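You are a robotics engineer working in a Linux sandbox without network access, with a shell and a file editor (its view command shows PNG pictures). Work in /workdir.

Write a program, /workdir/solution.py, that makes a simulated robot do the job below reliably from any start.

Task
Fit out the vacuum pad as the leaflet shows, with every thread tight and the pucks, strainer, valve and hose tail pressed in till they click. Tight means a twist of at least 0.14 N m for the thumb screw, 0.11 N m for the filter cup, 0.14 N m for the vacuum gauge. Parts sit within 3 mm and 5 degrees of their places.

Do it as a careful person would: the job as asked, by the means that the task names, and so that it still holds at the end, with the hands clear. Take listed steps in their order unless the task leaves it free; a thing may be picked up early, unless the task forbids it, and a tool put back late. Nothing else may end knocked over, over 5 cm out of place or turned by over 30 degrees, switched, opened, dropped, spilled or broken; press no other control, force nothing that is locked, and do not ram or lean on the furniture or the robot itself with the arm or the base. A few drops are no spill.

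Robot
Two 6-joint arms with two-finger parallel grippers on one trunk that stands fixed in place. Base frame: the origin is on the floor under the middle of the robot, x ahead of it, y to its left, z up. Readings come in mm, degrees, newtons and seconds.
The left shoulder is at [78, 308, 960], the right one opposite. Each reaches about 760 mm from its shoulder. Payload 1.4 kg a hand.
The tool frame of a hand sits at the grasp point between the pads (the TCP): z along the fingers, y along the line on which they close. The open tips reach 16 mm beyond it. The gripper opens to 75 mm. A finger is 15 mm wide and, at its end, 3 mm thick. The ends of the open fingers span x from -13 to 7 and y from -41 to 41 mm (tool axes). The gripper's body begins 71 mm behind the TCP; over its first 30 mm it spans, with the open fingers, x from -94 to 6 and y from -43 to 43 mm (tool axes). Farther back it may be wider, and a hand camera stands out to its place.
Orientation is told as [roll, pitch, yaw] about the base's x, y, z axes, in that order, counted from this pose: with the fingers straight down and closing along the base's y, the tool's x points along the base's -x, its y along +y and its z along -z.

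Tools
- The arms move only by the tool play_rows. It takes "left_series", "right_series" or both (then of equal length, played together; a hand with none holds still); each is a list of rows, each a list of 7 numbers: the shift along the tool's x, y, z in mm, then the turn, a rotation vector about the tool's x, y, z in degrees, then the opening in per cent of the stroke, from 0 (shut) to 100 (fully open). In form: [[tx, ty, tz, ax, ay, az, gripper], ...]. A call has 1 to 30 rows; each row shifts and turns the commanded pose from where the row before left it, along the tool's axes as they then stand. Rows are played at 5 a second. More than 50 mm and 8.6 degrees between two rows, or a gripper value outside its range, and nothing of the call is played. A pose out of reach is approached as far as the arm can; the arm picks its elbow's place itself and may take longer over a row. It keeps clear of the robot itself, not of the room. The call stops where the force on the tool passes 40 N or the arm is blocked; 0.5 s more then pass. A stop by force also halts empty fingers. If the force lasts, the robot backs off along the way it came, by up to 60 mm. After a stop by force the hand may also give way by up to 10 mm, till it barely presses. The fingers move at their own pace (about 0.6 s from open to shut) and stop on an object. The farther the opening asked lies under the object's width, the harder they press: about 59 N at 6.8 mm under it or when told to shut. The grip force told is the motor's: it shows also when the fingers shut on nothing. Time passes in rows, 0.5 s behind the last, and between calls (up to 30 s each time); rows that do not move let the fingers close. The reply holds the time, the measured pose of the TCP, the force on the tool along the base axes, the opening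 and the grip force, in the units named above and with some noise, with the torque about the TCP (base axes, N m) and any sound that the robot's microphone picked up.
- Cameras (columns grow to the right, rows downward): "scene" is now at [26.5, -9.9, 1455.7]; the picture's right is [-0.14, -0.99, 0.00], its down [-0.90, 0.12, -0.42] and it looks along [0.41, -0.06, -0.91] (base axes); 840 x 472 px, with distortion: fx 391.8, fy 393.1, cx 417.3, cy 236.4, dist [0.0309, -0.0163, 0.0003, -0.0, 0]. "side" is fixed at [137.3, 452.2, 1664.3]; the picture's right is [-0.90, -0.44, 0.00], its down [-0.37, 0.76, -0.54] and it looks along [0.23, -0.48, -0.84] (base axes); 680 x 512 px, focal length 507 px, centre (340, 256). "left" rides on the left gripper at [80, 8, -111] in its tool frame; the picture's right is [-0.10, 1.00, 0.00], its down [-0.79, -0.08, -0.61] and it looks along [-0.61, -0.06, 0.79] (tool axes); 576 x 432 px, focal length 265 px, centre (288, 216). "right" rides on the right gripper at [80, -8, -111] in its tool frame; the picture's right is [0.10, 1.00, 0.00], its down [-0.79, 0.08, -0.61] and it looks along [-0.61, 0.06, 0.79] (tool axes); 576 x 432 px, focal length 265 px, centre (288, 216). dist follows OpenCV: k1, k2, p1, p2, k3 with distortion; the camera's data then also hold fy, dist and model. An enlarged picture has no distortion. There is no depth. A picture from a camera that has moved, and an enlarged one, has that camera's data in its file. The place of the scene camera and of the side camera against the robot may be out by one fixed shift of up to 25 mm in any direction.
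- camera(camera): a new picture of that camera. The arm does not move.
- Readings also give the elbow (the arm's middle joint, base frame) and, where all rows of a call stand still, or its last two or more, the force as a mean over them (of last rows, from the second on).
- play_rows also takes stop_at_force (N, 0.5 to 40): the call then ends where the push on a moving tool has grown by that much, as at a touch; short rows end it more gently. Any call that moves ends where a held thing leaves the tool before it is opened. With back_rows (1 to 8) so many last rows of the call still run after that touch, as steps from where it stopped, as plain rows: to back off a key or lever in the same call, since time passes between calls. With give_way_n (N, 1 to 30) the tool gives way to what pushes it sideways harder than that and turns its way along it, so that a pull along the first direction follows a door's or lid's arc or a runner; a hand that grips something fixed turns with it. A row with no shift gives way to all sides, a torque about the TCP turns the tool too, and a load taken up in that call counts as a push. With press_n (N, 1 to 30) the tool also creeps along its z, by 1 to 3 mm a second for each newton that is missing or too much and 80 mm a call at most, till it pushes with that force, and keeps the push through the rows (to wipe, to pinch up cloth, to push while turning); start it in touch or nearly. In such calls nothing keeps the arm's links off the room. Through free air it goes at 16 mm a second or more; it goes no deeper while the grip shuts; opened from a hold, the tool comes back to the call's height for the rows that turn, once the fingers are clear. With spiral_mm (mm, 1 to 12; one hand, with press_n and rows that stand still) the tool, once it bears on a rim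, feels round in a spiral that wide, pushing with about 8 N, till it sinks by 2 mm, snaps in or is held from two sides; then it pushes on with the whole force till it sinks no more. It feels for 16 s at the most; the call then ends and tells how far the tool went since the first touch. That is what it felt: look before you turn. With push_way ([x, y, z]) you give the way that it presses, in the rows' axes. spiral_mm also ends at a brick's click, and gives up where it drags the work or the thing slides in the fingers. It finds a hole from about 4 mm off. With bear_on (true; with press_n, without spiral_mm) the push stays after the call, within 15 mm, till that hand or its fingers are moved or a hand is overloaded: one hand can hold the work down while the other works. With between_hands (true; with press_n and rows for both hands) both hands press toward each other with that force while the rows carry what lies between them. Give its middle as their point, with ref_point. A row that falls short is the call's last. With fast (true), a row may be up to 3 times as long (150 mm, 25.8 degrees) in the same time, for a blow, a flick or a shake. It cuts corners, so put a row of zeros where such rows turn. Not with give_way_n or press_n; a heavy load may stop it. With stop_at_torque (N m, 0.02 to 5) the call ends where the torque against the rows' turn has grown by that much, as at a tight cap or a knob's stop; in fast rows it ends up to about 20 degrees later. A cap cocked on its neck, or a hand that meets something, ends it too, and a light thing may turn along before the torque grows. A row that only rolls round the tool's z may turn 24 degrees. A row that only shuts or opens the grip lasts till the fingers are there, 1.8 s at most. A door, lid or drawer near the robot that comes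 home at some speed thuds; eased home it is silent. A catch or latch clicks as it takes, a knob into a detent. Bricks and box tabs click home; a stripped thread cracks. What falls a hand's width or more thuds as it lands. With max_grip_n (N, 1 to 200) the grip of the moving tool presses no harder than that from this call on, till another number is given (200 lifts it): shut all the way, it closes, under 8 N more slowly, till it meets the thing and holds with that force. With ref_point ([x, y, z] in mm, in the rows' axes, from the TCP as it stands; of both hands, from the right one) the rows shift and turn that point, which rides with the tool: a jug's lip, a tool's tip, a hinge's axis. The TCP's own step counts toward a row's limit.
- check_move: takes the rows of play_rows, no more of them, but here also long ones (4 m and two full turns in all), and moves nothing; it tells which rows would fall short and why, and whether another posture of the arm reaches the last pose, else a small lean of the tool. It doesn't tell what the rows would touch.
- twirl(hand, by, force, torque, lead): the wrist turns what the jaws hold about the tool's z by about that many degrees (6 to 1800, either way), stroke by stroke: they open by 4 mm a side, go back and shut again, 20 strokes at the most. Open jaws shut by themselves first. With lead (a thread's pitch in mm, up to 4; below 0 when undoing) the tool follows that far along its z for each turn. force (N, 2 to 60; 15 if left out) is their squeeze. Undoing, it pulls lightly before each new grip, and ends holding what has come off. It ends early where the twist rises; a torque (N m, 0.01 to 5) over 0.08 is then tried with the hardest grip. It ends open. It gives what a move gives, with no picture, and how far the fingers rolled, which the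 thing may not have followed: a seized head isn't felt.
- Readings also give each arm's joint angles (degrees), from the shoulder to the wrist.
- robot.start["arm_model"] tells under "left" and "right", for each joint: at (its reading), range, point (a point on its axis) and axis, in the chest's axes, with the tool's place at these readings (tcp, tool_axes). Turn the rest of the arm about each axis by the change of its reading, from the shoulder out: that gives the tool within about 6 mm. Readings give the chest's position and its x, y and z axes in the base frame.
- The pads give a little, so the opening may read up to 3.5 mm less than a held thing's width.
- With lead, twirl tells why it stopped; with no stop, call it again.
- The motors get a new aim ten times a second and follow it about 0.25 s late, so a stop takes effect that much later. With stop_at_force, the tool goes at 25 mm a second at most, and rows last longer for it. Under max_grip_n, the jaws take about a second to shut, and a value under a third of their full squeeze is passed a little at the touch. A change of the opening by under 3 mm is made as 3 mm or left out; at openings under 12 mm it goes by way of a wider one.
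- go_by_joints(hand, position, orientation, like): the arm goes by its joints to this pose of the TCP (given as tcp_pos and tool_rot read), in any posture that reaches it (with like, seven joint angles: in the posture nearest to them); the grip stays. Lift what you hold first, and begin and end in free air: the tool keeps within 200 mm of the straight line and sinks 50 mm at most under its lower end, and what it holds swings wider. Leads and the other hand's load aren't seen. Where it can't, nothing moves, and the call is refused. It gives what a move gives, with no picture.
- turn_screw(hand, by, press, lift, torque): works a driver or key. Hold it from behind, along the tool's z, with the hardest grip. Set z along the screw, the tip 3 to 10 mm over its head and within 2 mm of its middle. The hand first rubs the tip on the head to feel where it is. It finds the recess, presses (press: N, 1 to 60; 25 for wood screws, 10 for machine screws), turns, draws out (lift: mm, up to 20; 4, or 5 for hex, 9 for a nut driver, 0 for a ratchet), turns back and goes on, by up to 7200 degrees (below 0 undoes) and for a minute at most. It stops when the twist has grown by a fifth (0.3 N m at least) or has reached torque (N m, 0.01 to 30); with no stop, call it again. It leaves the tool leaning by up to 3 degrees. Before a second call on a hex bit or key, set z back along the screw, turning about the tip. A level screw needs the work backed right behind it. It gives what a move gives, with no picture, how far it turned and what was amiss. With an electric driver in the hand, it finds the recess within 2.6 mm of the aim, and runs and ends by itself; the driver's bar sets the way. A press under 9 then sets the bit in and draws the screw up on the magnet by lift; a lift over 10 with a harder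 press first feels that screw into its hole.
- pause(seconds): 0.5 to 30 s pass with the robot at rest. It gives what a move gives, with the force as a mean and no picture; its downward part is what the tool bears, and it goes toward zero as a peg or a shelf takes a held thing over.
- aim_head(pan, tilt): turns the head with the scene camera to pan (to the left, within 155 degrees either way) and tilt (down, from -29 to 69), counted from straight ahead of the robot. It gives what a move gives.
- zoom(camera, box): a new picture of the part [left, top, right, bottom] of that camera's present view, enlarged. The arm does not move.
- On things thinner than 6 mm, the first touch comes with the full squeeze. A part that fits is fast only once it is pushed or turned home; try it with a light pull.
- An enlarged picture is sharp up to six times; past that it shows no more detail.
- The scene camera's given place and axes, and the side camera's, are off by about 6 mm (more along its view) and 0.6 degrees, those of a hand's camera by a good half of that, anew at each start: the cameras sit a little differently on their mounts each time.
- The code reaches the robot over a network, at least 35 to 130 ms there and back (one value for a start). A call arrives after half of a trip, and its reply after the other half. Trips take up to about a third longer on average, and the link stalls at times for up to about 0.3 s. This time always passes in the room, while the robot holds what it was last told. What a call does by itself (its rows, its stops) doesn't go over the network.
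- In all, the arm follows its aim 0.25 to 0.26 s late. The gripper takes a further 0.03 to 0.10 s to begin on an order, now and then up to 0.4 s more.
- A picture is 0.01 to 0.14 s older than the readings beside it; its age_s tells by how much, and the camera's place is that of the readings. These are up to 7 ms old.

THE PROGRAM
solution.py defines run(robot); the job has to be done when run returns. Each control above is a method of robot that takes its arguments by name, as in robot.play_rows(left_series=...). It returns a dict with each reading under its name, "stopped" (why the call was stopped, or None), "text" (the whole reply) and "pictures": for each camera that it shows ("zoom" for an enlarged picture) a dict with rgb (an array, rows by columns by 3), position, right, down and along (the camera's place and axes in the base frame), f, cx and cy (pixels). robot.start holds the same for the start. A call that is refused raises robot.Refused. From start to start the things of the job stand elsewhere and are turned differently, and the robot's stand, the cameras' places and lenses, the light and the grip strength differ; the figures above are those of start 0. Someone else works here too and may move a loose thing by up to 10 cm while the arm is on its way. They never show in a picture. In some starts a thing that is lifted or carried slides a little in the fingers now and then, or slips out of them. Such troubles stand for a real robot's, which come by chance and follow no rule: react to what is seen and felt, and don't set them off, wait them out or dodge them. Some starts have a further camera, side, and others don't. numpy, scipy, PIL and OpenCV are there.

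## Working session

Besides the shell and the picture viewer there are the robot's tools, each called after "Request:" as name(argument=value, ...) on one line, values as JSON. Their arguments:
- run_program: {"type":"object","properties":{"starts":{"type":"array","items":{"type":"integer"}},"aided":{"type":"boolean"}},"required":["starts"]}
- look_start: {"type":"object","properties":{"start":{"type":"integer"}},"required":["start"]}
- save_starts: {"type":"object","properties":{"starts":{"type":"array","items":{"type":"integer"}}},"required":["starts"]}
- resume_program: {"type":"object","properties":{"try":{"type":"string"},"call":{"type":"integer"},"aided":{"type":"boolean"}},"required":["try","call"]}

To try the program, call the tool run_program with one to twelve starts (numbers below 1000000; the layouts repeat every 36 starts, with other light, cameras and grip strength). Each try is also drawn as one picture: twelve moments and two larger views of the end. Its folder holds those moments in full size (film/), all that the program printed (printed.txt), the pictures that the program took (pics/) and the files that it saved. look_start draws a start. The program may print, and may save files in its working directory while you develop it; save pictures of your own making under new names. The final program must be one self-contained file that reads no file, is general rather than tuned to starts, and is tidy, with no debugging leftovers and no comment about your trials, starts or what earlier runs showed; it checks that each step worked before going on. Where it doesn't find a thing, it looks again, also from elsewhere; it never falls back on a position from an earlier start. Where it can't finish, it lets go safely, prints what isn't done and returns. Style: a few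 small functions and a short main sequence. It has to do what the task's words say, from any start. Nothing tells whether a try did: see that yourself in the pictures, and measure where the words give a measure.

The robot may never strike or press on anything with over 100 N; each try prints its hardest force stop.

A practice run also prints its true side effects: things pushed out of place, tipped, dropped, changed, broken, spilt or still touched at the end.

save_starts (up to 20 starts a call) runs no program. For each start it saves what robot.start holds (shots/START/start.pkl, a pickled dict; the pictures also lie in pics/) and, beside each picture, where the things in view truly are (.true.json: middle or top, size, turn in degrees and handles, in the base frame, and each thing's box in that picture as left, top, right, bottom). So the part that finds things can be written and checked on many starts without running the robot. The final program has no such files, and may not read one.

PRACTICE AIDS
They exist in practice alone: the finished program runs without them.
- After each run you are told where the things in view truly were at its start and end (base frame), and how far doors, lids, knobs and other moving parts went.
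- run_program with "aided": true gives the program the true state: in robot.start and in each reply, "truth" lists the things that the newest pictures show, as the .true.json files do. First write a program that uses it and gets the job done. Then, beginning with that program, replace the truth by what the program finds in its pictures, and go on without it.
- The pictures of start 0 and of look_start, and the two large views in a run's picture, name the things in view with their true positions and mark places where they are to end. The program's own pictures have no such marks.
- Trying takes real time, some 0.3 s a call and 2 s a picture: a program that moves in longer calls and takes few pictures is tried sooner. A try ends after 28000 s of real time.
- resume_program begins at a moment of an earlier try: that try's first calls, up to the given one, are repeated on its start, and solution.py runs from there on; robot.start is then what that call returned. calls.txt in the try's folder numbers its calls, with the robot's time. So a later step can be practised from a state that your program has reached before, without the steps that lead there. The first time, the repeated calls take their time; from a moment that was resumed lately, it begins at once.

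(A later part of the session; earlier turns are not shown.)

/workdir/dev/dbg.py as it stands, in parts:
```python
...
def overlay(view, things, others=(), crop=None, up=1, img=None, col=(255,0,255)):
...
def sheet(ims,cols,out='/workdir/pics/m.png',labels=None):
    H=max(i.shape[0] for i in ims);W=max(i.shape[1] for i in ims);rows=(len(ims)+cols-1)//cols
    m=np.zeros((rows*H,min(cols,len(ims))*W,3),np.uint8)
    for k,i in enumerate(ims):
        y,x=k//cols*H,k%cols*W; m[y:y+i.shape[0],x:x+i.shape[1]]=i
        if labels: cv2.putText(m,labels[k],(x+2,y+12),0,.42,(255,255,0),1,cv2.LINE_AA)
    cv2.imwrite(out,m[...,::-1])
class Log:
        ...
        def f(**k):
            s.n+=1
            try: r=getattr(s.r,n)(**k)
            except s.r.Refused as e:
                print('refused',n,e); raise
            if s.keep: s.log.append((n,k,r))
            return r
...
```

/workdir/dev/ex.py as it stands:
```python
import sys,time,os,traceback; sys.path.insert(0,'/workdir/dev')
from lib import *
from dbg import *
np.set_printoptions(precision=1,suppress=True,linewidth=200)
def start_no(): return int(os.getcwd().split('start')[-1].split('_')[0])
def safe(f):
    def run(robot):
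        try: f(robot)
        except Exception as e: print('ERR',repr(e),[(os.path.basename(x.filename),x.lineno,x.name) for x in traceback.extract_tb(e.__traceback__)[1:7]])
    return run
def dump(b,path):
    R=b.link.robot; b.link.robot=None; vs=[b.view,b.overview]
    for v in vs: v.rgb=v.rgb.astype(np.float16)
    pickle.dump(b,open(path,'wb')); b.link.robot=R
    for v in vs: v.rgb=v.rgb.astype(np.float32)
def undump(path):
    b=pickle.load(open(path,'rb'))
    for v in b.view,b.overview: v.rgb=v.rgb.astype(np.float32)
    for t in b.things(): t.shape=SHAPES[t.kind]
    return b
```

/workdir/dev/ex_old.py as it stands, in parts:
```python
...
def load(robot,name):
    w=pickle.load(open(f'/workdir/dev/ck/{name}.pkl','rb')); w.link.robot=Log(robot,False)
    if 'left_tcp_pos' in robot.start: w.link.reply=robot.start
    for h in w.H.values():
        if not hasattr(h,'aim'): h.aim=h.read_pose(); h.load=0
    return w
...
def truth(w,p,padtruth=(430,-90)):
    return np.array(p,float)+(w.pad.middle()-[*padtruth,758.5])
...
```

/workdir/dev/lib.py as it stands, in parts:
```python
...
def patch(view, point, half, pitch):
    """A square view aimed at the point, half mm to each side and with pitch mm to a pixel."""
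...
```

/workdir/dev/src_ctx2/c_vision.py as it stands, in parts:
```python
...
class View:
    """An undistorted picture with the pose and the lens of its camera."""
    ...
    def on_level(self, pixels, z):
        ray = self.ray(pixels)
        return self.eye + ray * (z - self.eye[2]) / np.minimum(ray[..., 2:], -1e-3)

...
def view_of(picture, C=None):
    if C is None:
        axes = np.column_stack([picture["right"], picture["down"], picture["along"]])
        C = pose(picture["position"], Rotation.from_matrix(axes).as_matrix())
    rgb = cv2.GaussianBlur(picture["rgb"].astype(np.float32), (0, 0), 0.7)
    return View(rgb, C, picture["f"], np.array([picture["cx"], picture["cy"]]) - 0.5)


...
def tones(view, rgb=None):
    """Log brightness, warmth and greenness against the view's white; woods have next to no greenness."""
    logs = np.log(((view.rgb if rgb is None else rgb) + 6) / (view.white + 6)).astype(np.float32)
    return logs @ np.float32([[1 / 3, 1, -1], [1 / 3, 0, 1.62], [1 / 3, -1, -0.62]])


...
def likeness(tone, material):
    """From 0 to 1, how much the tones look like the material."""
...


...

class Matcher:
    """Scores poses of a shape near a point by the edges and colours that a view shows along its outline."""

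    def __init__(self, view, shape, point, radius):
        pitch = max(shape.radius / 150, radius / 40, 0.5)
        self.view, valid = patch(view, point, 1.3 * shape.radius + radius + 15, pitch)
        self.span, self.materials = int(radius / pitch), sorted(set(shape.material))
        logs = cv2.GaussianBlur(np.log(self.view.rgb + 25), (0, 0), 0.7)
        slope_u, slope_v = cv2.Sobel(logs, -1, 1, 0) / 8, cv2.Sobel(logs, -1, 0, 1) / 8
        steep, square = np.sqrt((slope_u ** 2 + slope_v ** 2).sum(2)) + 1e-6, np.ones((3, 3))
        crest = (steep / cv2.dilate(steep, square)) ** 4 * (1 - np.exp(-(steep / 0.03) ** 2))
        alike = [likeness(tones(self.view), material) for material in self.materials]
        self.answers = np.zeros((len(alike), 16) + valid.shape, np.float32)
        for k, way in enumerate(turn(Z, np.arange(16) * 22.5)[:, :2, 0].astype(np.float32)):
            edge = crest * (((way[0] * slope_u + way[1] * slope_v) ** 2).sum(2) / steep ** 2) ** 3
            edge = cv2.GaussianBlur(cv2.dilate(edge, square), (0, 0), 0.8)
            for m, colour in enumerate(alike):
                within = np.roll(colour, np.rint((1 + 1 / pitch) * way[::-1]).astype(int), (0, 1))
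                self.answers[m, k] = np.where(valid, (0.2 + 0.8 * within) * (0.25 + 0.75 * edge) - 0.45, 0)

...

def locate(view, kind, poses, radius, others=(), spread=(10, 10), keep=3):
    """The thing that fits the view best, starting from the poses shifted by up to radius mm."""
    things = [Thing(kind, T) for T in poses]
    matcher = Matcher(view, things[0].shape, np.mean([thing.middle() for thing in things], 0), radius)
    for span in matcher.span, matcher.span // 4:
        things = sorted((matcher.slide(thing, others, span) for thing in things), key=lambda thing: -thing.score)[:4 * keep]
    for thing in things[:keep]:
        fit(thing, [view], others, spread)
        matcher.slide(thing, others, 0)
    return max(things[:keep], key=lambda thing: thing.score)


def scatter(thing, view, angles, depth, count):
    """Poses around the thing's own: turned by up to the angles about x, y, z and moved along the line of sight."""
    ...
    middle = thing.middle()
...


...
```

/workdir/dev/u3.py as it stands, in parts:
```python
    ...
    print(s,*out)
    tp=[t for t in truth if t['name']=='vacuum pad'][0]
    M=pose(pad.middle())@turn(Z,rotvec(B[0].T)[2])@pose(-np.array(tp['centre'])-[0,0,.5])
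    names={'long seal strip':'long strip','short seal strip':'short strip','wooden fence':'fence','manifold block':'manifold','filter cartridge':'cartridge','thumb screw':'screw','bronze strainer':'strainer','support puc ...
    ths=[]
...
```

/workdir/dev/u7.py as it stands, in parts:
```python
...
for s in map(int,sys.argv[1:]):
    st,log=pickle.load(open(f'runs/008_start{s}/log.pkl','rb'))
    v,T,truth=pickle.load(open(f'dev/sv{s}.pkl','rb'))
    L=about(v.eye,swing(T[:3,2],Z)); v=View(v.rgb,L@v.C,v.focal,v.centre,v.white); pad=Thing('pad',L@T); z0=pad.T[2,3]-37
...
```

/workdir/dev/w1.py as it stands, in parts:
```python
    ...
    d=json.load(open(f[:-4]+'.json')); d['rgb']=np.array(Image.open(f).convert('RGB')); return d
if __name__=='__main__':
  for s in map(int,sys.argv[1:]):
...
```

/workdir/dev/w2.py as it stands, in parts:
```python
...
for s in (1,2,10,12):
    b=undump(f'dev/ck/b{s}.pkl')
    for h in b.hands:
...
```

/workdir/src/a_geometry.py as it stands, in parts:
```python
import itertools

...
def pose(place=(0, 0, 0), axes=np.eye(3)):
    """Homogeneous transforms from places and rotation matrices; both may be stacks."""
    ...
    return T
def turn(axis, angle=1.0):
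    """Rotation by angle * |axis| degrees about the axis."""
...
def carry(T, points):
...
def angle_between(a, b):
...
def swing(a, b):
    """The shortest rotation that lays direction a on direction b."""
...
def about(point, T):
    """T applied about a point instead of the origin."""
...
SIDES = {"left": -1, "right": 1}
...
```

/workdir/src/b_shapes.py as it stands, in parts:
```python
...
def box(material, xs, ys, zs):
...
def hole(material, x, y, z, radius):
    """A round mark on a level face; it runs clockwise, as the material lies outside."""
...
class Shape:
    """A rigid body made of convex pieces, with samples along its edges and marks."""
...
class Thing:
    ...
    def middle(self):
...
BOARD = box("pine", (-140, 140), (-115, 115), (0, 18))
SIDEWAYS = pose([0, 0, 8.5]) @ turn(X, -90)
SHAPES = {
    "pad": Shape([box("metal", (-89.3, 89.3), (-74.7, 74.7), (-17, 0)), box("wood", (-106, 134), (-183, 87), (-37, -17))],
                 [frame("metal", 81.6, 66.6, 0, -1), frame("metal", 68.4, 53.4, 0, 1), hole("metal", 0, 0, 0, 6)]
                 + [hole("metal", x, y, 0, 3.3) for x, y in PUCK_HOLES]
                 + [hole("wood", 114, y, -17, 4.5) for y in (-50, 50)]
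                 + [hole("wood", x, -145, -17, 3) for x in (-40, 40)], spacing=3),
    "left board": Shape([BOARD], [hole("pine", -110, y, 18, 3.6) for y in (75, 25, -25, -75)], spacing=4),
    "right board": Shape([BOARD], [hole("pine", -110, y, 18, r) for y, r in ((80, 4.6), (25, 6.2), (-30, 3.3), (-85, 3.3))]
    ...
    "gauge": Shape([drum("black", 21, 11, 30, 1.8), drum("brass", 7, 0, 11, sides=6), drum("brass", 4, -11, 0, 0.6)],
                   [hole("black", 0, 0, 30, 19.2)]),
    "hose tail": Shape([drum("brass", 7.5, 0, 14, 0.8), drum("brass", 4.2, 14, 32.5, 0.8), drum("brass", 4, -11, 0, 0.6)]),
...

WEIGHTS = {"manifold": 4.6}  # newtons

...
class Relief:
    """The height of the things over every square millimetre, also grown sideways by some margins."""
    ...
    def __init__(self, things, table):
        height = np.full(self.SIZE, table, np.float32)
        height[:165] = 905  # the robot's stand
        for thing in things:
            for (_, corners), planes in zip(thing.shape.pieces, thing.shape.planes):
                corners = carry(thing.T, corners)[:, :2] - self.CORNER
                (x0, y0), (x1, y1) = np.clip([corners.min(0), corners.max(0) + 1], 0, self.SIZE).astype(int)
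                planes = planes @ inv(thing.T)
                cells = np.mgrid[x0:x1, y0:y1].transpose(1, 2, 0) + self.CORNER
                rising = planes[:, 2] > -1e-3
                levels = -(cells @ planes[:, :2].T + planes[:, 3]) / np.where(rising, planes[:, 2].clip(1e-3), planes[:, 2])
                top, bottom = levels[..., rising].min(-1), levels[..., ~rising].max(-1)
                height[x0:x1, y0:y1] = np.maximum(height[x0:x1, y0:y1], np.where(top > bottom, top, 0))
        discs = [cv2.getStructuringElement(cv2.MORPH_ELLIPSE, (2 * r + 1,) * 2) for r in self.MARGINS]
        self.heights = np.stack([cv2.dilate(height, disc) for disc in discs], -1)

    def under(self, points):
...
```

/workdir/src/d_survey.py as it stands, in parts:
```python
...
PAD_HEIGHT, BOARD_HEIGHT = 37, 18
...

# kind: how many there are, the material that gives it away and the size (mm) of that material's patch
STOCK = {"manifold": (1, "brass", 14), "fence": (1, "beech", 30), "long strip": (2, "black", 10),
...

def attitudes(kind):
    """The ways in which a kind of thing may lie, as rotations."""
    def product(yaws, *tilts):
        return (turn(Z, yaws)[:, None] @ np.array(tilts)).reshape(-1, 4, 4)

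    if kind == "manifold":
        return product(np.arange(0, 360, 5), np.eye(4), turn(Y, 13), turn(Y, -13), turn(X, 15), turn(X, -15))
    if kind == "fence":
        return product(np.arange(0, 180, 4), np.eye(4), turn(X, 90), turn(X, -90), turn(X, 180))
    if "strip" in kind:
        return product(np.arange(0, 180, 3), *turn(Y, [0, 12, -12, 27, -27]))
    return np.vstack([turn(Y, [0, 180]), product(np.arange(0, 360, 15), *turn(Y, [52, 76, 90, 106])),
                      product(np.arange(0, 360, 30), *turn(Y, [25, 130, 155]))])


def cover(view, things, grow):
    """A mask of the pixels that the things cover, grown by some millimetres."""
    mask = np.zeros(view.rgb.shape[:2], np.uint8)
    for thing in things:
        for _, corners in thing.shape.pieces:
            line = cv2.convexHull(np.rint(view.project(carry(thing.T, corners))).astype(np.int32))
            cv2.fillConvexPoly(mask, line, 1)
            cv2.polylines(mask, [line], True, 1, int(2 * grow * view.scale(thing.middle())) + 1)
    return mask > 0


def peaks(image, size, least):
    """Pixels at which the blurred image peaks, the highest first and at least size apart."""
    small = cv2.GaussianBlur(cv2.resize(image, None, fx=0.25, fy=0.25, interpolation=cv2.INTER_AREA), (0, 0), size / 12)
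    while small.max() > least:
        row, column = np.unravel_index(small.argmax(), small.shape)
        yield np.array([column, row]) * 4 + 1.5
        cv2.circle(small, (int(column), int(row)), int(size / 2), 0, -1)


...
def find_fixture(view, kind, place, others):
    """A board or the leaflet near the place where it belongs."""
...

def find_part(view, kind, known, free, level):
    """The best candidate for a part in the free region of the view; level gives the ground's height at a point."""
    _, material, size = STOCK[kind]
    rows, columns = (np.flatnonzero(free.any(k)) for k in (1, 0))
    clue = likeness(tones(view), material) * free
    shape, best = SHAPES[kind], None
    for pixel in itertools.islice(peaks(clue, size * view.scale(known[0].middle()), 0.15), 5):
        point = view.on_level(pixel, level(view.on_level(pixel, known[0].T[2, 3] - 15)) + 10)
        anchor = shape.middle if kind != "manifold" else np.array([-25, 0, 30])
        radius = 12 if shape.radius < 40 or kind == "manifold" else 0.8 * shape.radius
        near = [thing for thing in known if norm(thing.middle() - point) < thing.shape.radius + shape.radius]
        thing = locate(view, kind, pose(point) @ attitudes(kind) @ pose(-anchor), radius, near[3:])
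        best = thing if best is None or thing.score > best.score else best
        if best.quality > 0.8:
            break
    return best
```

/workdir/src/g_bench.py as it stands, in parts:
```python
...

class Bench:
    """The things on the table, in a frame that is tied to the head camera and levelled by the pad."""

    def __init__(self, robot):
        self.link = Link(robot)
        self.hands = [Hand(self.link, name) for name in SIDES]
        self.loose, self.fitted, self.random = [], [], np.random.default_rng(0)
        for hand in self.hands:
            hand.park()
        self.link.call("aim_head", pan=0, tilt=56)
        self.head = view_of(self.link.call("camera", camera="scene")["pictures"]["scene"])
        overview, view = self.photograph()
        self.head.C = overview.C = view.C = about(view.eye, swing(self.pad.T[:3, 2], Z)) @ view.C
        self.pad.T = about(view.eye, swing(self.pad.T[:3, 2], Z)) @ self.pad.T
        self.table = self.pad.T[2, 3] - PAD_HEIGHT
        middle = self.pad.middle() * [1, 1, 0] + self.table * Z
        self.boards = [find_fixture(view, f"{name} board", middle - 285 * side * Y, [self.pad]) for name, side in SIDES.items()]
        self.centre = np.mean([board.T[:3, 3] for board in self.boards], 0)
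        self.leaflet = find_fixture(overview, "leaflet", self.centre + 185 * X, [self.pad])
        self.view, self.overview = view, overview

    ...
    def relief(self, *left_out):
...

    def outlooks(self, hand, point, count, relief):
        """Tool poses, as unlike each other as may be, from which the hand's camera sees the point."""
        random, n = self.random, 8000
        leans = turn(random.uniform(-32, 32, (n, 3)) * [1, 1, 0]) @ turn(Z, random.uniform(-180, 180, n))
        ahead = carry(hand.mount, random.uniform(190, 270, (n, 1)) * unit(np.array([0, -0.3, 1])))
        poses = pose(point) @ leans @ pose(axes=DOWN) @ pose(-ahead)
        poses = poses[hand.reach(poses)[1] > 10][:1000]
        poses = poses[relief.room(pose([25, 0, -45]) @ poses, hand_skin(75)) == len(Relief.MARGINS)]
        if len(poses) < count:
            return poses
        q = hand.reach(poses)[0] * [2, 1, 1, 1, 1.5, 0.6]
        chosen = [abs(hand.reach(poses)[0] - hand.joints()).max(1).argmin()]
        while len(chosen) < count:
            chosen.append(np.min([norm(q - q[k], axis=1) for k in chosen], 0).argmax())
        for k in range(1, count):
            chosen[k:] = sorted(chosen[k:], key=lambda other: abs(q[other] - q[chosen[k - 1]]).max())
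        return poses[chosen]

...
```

```bash
cd /workdir && python3 - <<'EOF'
s=open('src/c_vision.py').read()
s=s.replace('''    def __init__(self, view, shape, point, radius):
        pitch''','''    def __init__(self, view, shape, point, radius, taken=()):
        pitch''')
s=s.replace('''        alike = [likeness(tones(self.view), material) for material in self.materials]
''','''        tone, free = tones(self.view), ~cover(self.view, taken, 0)
        alike = [likeness(tone, material) * free for material in self.materials]
''')
s=s.replace('''def locate(view, kind, poses, radius, others=(), spread=(10, 10), keep=3):
    """The thing that fits the view best, starting from the poses shifted by up to radius mm."""
    things = [Thing(kind, T) for T in poses]
    matcher = Matcher(view, things[0].shape, np.mean([thing.middle() for thing in things], 0), radius)''','''def locate(view, kind, poses, radius, others=(), spread=(10, 10), keep=3, taken=()):
    """The thing that fits the view best, starting from the poses shifted by up to radius mm.

    The others may hide it, and the pixels of the things that are taken do not count for it."""
    things = [Thing(kind, T) for T in poses]
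    matcher = Matcher(view, things[0].shape, np.mean([thing.middle() for thing in things], 0), radius, taken)''')
d=open('src/d_survey.py').read()
cov=d[d.index('def cover('):d.index('def peaks(')]
s=s.replace('class Matcher:',cov+'class Matcher:')
s=s.rstrip()+'''


def search(view, thing, others, radius):
    """A large thing located again, though it may be far out in place and in attitude."""
    found = locate(view, thing.kind, scatter(thing, view, 6, radius / 2, 60), radius, others, keep=6)
    for _ in range(2):
        again = locate(view, thing.kind, scatter(found, view, 3, 14, 24), 18, others, keep=4)
        found = max(found, again, key=lambda thing: thing.quality)
    return found


'''
open('src/c_vision.py','w').write(s)
d=d.replace(cov,'')
a=d.index('# kind: how many'); b=d.index('def peaks(')
d=d[:a]+'''def attitudes(kind):
    """The ways in which a kind of thing may lie, as rotations."""
    def product(yaws, *tilts):
        return (turn(Z, yaws)[:, None] @ np.array(tilts)).reshape(-1, 4, 4)

    if kind == "manifold":
        return product(np.arange(0, 360, 6), np.eye(4), turn(Y, 13), turn(Y, -13), turn(X, 15), turn(X, -15))
    if kind == "fence":
        return product(np.arange(0, 180, 4), np.eye(4), turn(X, 90), turn(X, -90), turn(X, 180))
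    if "strip" in kind:
        return product(np.arange(0, 180, 3), *turn(Y, [0, 12, -12, 27, -27]))
    return np.vstack([turn(Y, [0, 180]), product(np.arange(0, 360, 15), *turn(Y, PARTS[kind].rests)),
                      product(np.arange(0, 360, 30), *turn(Y, [25, 130, 155]))])


'''+d[b:]
d=d[:d.index('def find_part(')]+'''def find_part(view, kind, free, relief, taken):
    """The best candidate for a part in the free region of a view, or None; the relief is the bare ground."""
    shape, part, best = SHAPES[kind], PARTS[kind], None
    tone = tones(view)
    clue = sum(likeness(tone, material) for material in part.clues) * free
    scale = view.scale(view.on_level(view.size / 2, relief.table))
    for pixel in itertools.islice(peaks(clue.astype(np.float32), part.patch * scale, 0.12), 6):
        point = view.on_level(pixel, relief.table + BOARD_HEIGHT + 8)
        anchor = np.array([-28, 0, 30]) if kind == "manifold" else shape.middle
        poses = attitudes(kind) @ pose(-anchor)
        heights = relief.under(point)[0] - carry(poses, shape.corners)[..., 2].min(1)
        places = view.on_level(np.tile(pixel, (len(poses), 1)), heights[:, None])
        radius = 14 if shape.radius < 40 or kind == "manifold" else 0.85 * shape.radius
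        thing = locate(view, kind, pose(places) @ poses, radius, (), (3, 5), 4, taken)
        best = thing if best is None or thing.score > best.score else best
        if best.quality > 0.85:
            break
    return best


'''
open('src/d_survey.py','w').write(d)
s=open('src/b_shapes.py').read()
s=s.replace('''        height = np.full(self.SIZE, table, np.float32)''','''        self.table, height = table, np.full(self.SIZE, table, np.float32)''')
s=s.replace('''                   [hole("black", 0, 0, 30, 19.2)]),''','''                   [hole("black", 0, 0, 30, 19.2), ("paper", hole("paper", 0, 0, 30, 19.2)[1][::-1])]),''')
s=s.replace('''WEIGHTS = {''','''Part = collections.namedtuple("Part", "count clues patch rests")
PARTS = {  # how many there are, the materials that give them away, the size of such a patch, tilts at which they lie
    "manifold": Part(1, ["brass"], 14, []),
    "fence": Part(1, ["beech"], 30, []),
    "puck": Part(4, ["blue"], 10, [51, 90]),
    "valve": Part(1, ["red"], 8, [80, 90]),
    "gauge": Part(1, ["paper", "black"], 30, [54, 90]),
    "long strip": Part(2, ["black"], 10, []),
    "short strip": Part(2, ["black"], 10, []),
    "screw": Part(2, ["black"], 14, [78, 90]),
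    "strainer": Part(1, ["bronze"], 10, [64, 90]),
    "hose tail": Part(1, ["brass"], 8, [75, 90, 105]),
    "cartridge": Part(1, ["cream"], 10, [90]),
    "cup": Part(1, ["clear"], 24, [90]),
}
WEIGHTS = {''')
open('src/b_shapes.py','w').write(s)
s=open('src/a_geometry.py').read()
open('src/a_geometry.py','w').write(s.replace('import itertools','import collections\nimport itertools'))
s=open('src/g_bench.py').read()
s=s.replace('''    def outlooks(''','''    def find_parts(self, view):
        """Look in a view for the parts that are neither fitted nor known to lie somewhere."""
        ground = Relief([self.pad, *self.boards], self.table)
        points = view.on_level(np.mgrid[:view.size[0], :view.size[1]].T, self.table + 10) - self.centre
        free = (points[..., 0] > -TABLE_EDGE) & (points[..., 0] < 330) & (abs(points[..., 1]) < 560)
        free &= ~cover(view, [self.leaflet], 5)
        for kind, part in PARTS.items():
            for _ in range(part.count - sum(thing.kind == kind for thing in self.loose + self.fitted)):
                taken = self.loose + self.fitted
                plate = [Thing("plate", self.pad.T)] * ("paper" in part.clues)
                thing = find_part(view, kind, free & ~cover(view, taken + plate, 2), ground, taken)
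                if thing:
                    self.loose.append(thing)

    def outlooks(''')
s=s.replace('class Bench:','TABLE_EDGE = 200  # how far the table reaches from the middle of the boards toward the robot\n\n\nclass Bench:')
open('src/g_bench.py','w').write(s)
s=open('src/b_shapes.py').read()
s=s.replace('''SIDEWAYS =''','''PLATE = box("metal", (-89.3, 89.3), (-74.7, 74.7), (-17, 0))
SIDEWAYS =''').replace('''Shape([box("metal", (-89.3, 89.3), (-74.7, 74.7), (-17, 0)), box(''','''Shape([PLATE, box(''').replace('''    "left board": Shape''','''    "plate": Shape([PLATE], spacing=8),
    "left board": Shape''')
open('src/b_shapes.py','w').write(s)
EOF
python3 build.py
cat > dev/conv.py <<'EOF'
from ex import *
import copy
b0=undump('dev/ck/b2.pkl')
for s in (0,3,5,6,7,8,9,11):
    st,log=pickle.load(open(f'runs/008_start{s}/log.pkl','rb')); v,T,truth=pickle.load(open(f'dev/sv{s}.pkl','rb')); b=copy.copy(b0)
    L=about(v.eye,swing(T[:3,2],Z)); v=b.view=View(v.rgb,L@v.C,v.focal,v.centre,v.white); b.pad=Thing('pad',L@T); b.table=b.pad.T[2,3]-37; m=b.pad.middle()*[1,1,0]+b.table*Z
    b.boards=[find_fixture(v,k+' board',m-285*SIDES[k]*Y,[b.pad]) for k in SIDES]; b.centre=np.mean([x.T[:3,3] for x in b.boards],0)
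    o=b.overview=view_of([r for n,k,r in log if n=='camera'][0]['pictures']['scene'],v.C); o.white=v.white
    b.leaflet=find_fixture(o,'leaflet',b.centre+185*X,[b.pad]); b.hands=copy.deepcopy(b0.hands); b.link=b.hands[0].link
    tp=[l for l in open('dev/truth.txt').read().split(f'== {s} ')[1].split('\n== ')[0].split('\n') if 'vacuum pad' in l][0]; tp=np.array(eval(tp[tp.index('['):tp.index(']')+1]))
    for h in b.hands: h.errors=np.zeros(22); h.errors[6:9]=b.pad.middle()-tp
    dump(b,f'dev/ck/b{s}.pkl')
EOF
cat > dev/w3.py <<'EOF'
from ex import *
ims=[];lab=[]
for s in map(int,sys.argv[2:]):
    b=undump(f'dev/ck/b{s}.pkl'); t0=time.process_time(); b.loose=[]; b.find_parts(b.view); v=b.view; print(s,round(time.process_time()-t0,1),end='; '); dump(b,f'dev/ck/d{s}.pkl')
    for kind,p in PARTS.items():
        ts=[t for t in b.loose if t.kind==kind]
        for i in range(p.count):
            if i>=len(ts): ims.append(np.zeros((5,5,3),np.uint8)); lab.append('none'); continue
            th=ts[i]; ims.append(overlay(v,[th],crop=(th.middle(),th.shape.radius+4),up=104)); lab.append('%d %d %d'%(100*th.quality,angle_between(th.T[:3,2],Z),th.middle()[2]-b.table))
    lab[-18]=f'#{s} '+lab[-18]
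sheet(ims,18,out=sys.argv[1],labels=lab)
EOF
export OMP_NUM_THREADS=1; python3 dev/conv.py; (python3 dev/w3.py pics/a.png 0 1 2 3 4 5 6 7 & python3 dev/w3.py pics/b.png 8 9 10 11 12 13 14 15; wait); python3 mont.py 1 0 pics/a.png pics/b.png
```

```text
0 20.1; 1 20.0; 2 20.4; 3 19.6; 4 16.0; 5 20.2; 6 21.2; 7 18.1; 8 20.0; 9 22.0; 10 22.7; 11 18.2; 12 20.7; 13 19.3; 14 21.4; 15 20.2; 
```

View /workdir/pics/m.png

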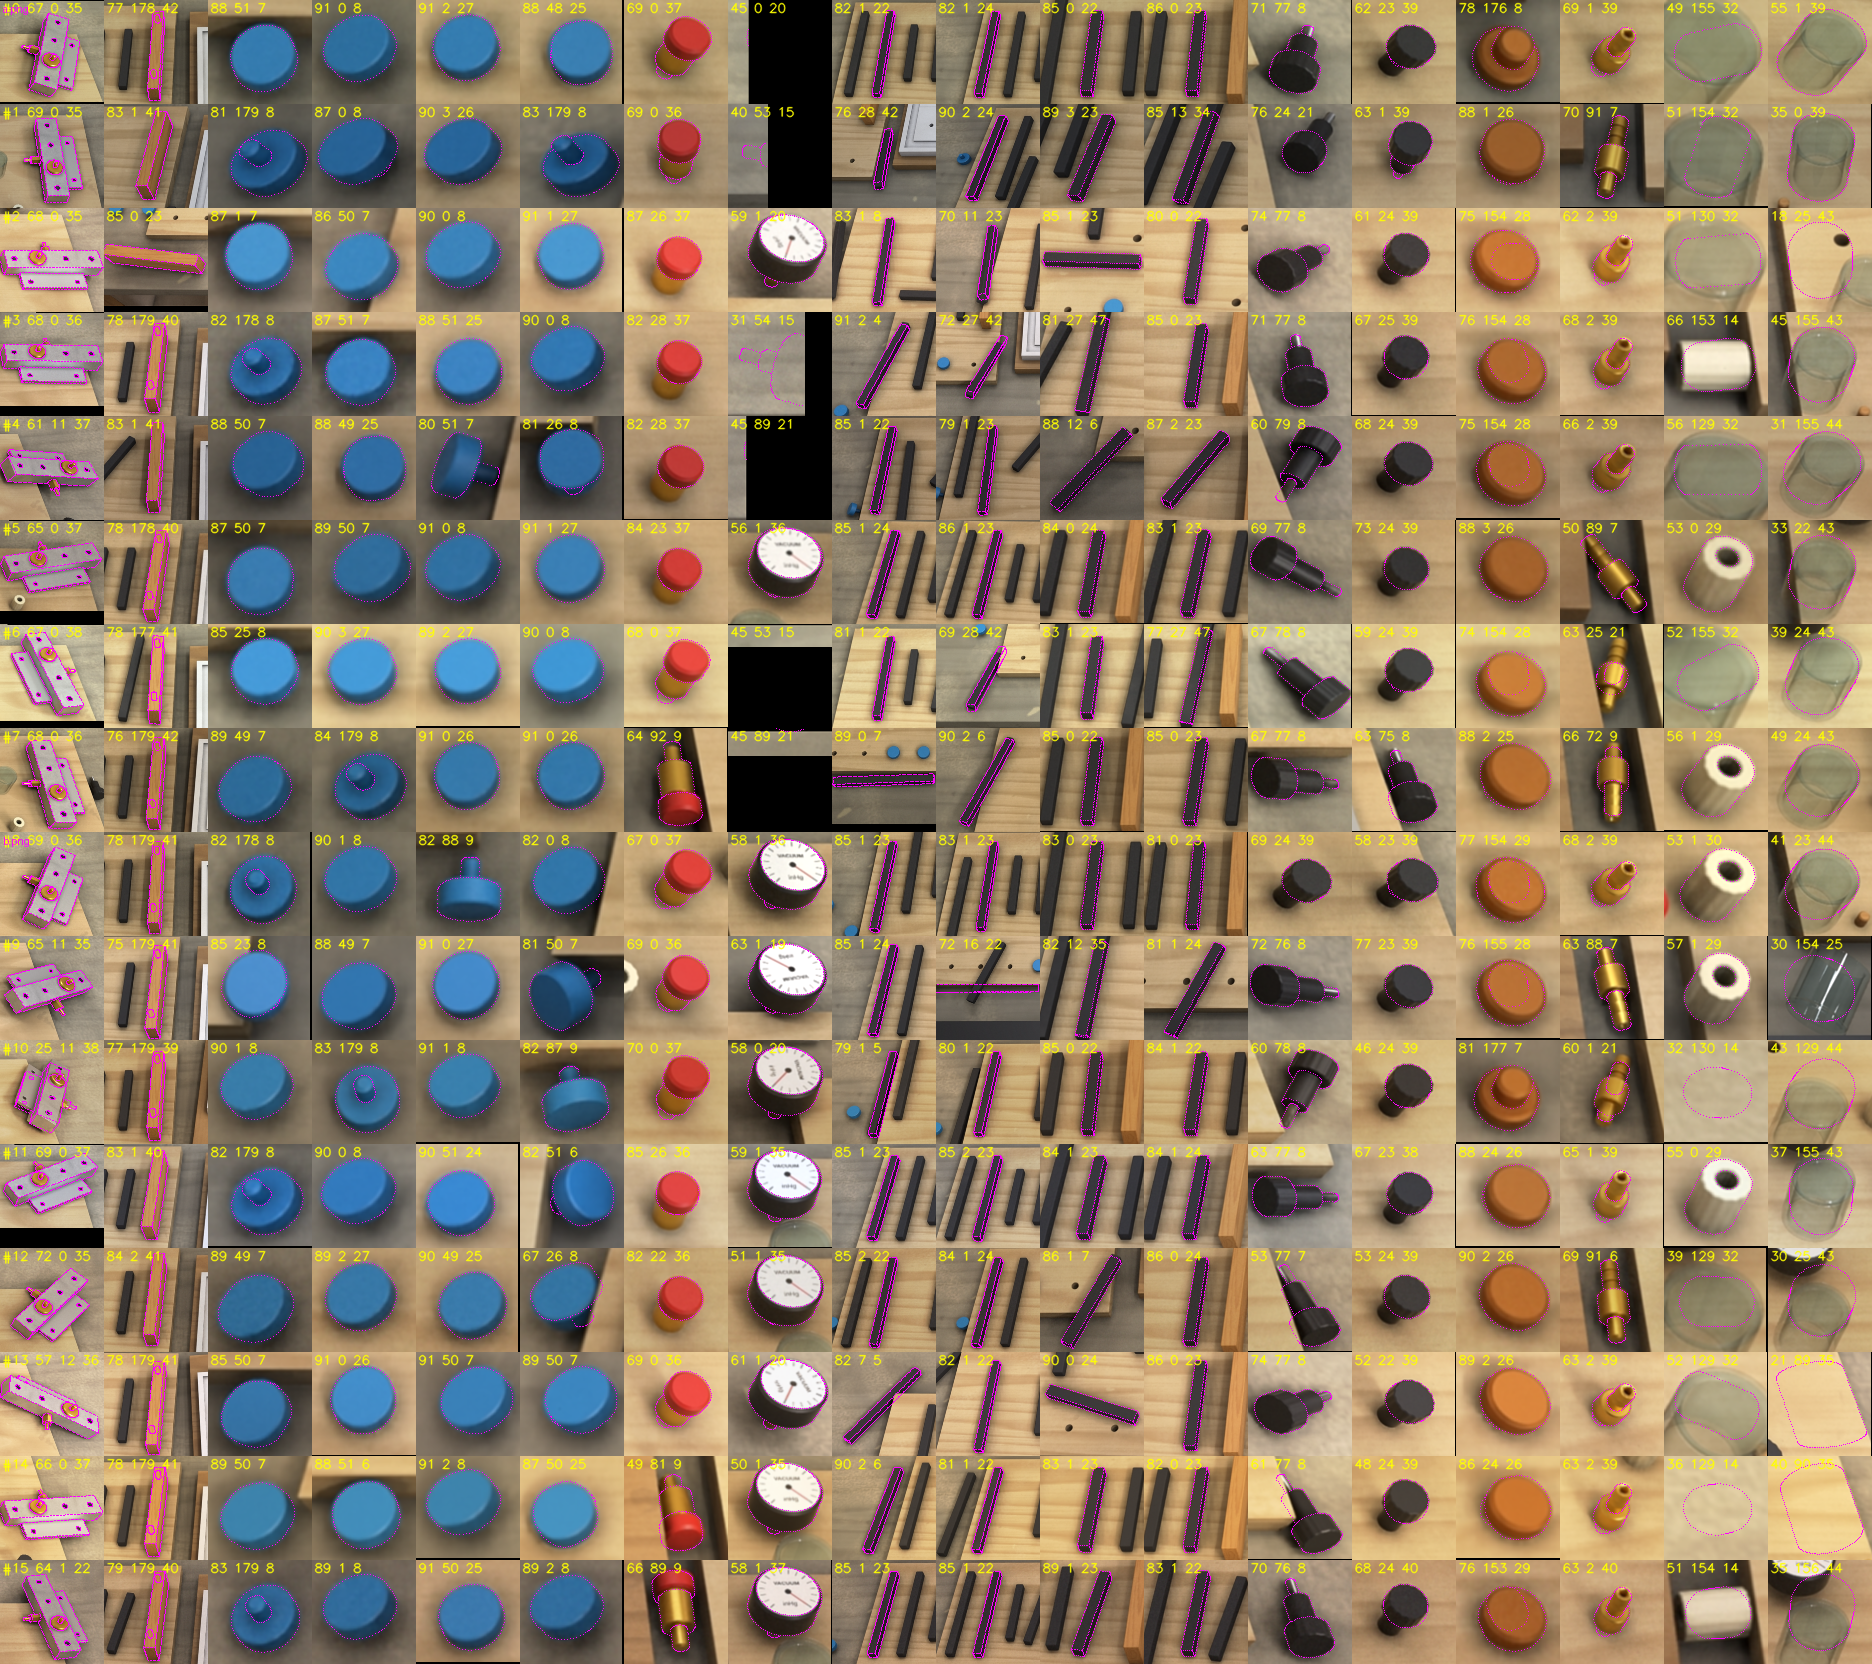

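```bash
cd /workdir && cat > dev/w4.py <<'EOF'
from ex import *
import re
def truths(s):
    L=open('dev/truth.txt').read().split(f'== {s} ')[1].split('\n== ')[0].split('\n')[1:]; out=[]
    for l in L:
        m=re.match(r'\s+(.*?) (\[.*?\]) (\S+) (\S+)',l)
        if m: out.append((m[1],np.array(eval(m[2])),float(m[3]),float(m[4])))
    return out
def placed(b,s):
    tr=truths(s); f=lambda n:[t for t in tr if t[0]==n][0]; p=f('vacuum pad'); d=b.boards[0].T[:3,3]-b.boards[1].T[:3,3]; R=turn(Z,np.degrees(np.arctan2(-d[0],d[1])))
    return [(n,b.pad.middle()+carry(R,q-p[1]),a,t) for n,q,a,t in tr]
if __name__=='__main__':
  ims=[]
  for s,name in ((0,'filter cup'),(9,'filter cup'),(2,'filter cup'),(0,'filter cartridge'),(10,'filter cartridge'),(14,'filter cartridge')):
    b=undump(f'dev/ck/b{s}.pkl'); p=[q for n,q,_,_ in placed(b,s) if n==name][0]; v,_=patch(b.view,p,42,.28); t=tones(v)
    g=lambda x,lo,hi: cv2.applyColorMap(np.clip((x-lo)/(hi-lo)*255,0,255).astype(np.uint8),cv2.COLORMAP_TURBO)[...,::-1]
    ims.append(np.vstack([np.clip(v.rgb,0,255).astype(np.uint8),g(t[...,1],-.2,.6),g(t[...,2],-.05,.25)]))
  sheet(ims,6)
EOF
python3 dev/w4.py; grep -l cup runs/02[1-4]*/printed.txt
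```

```text
runs/024_start8/printed.txt
```

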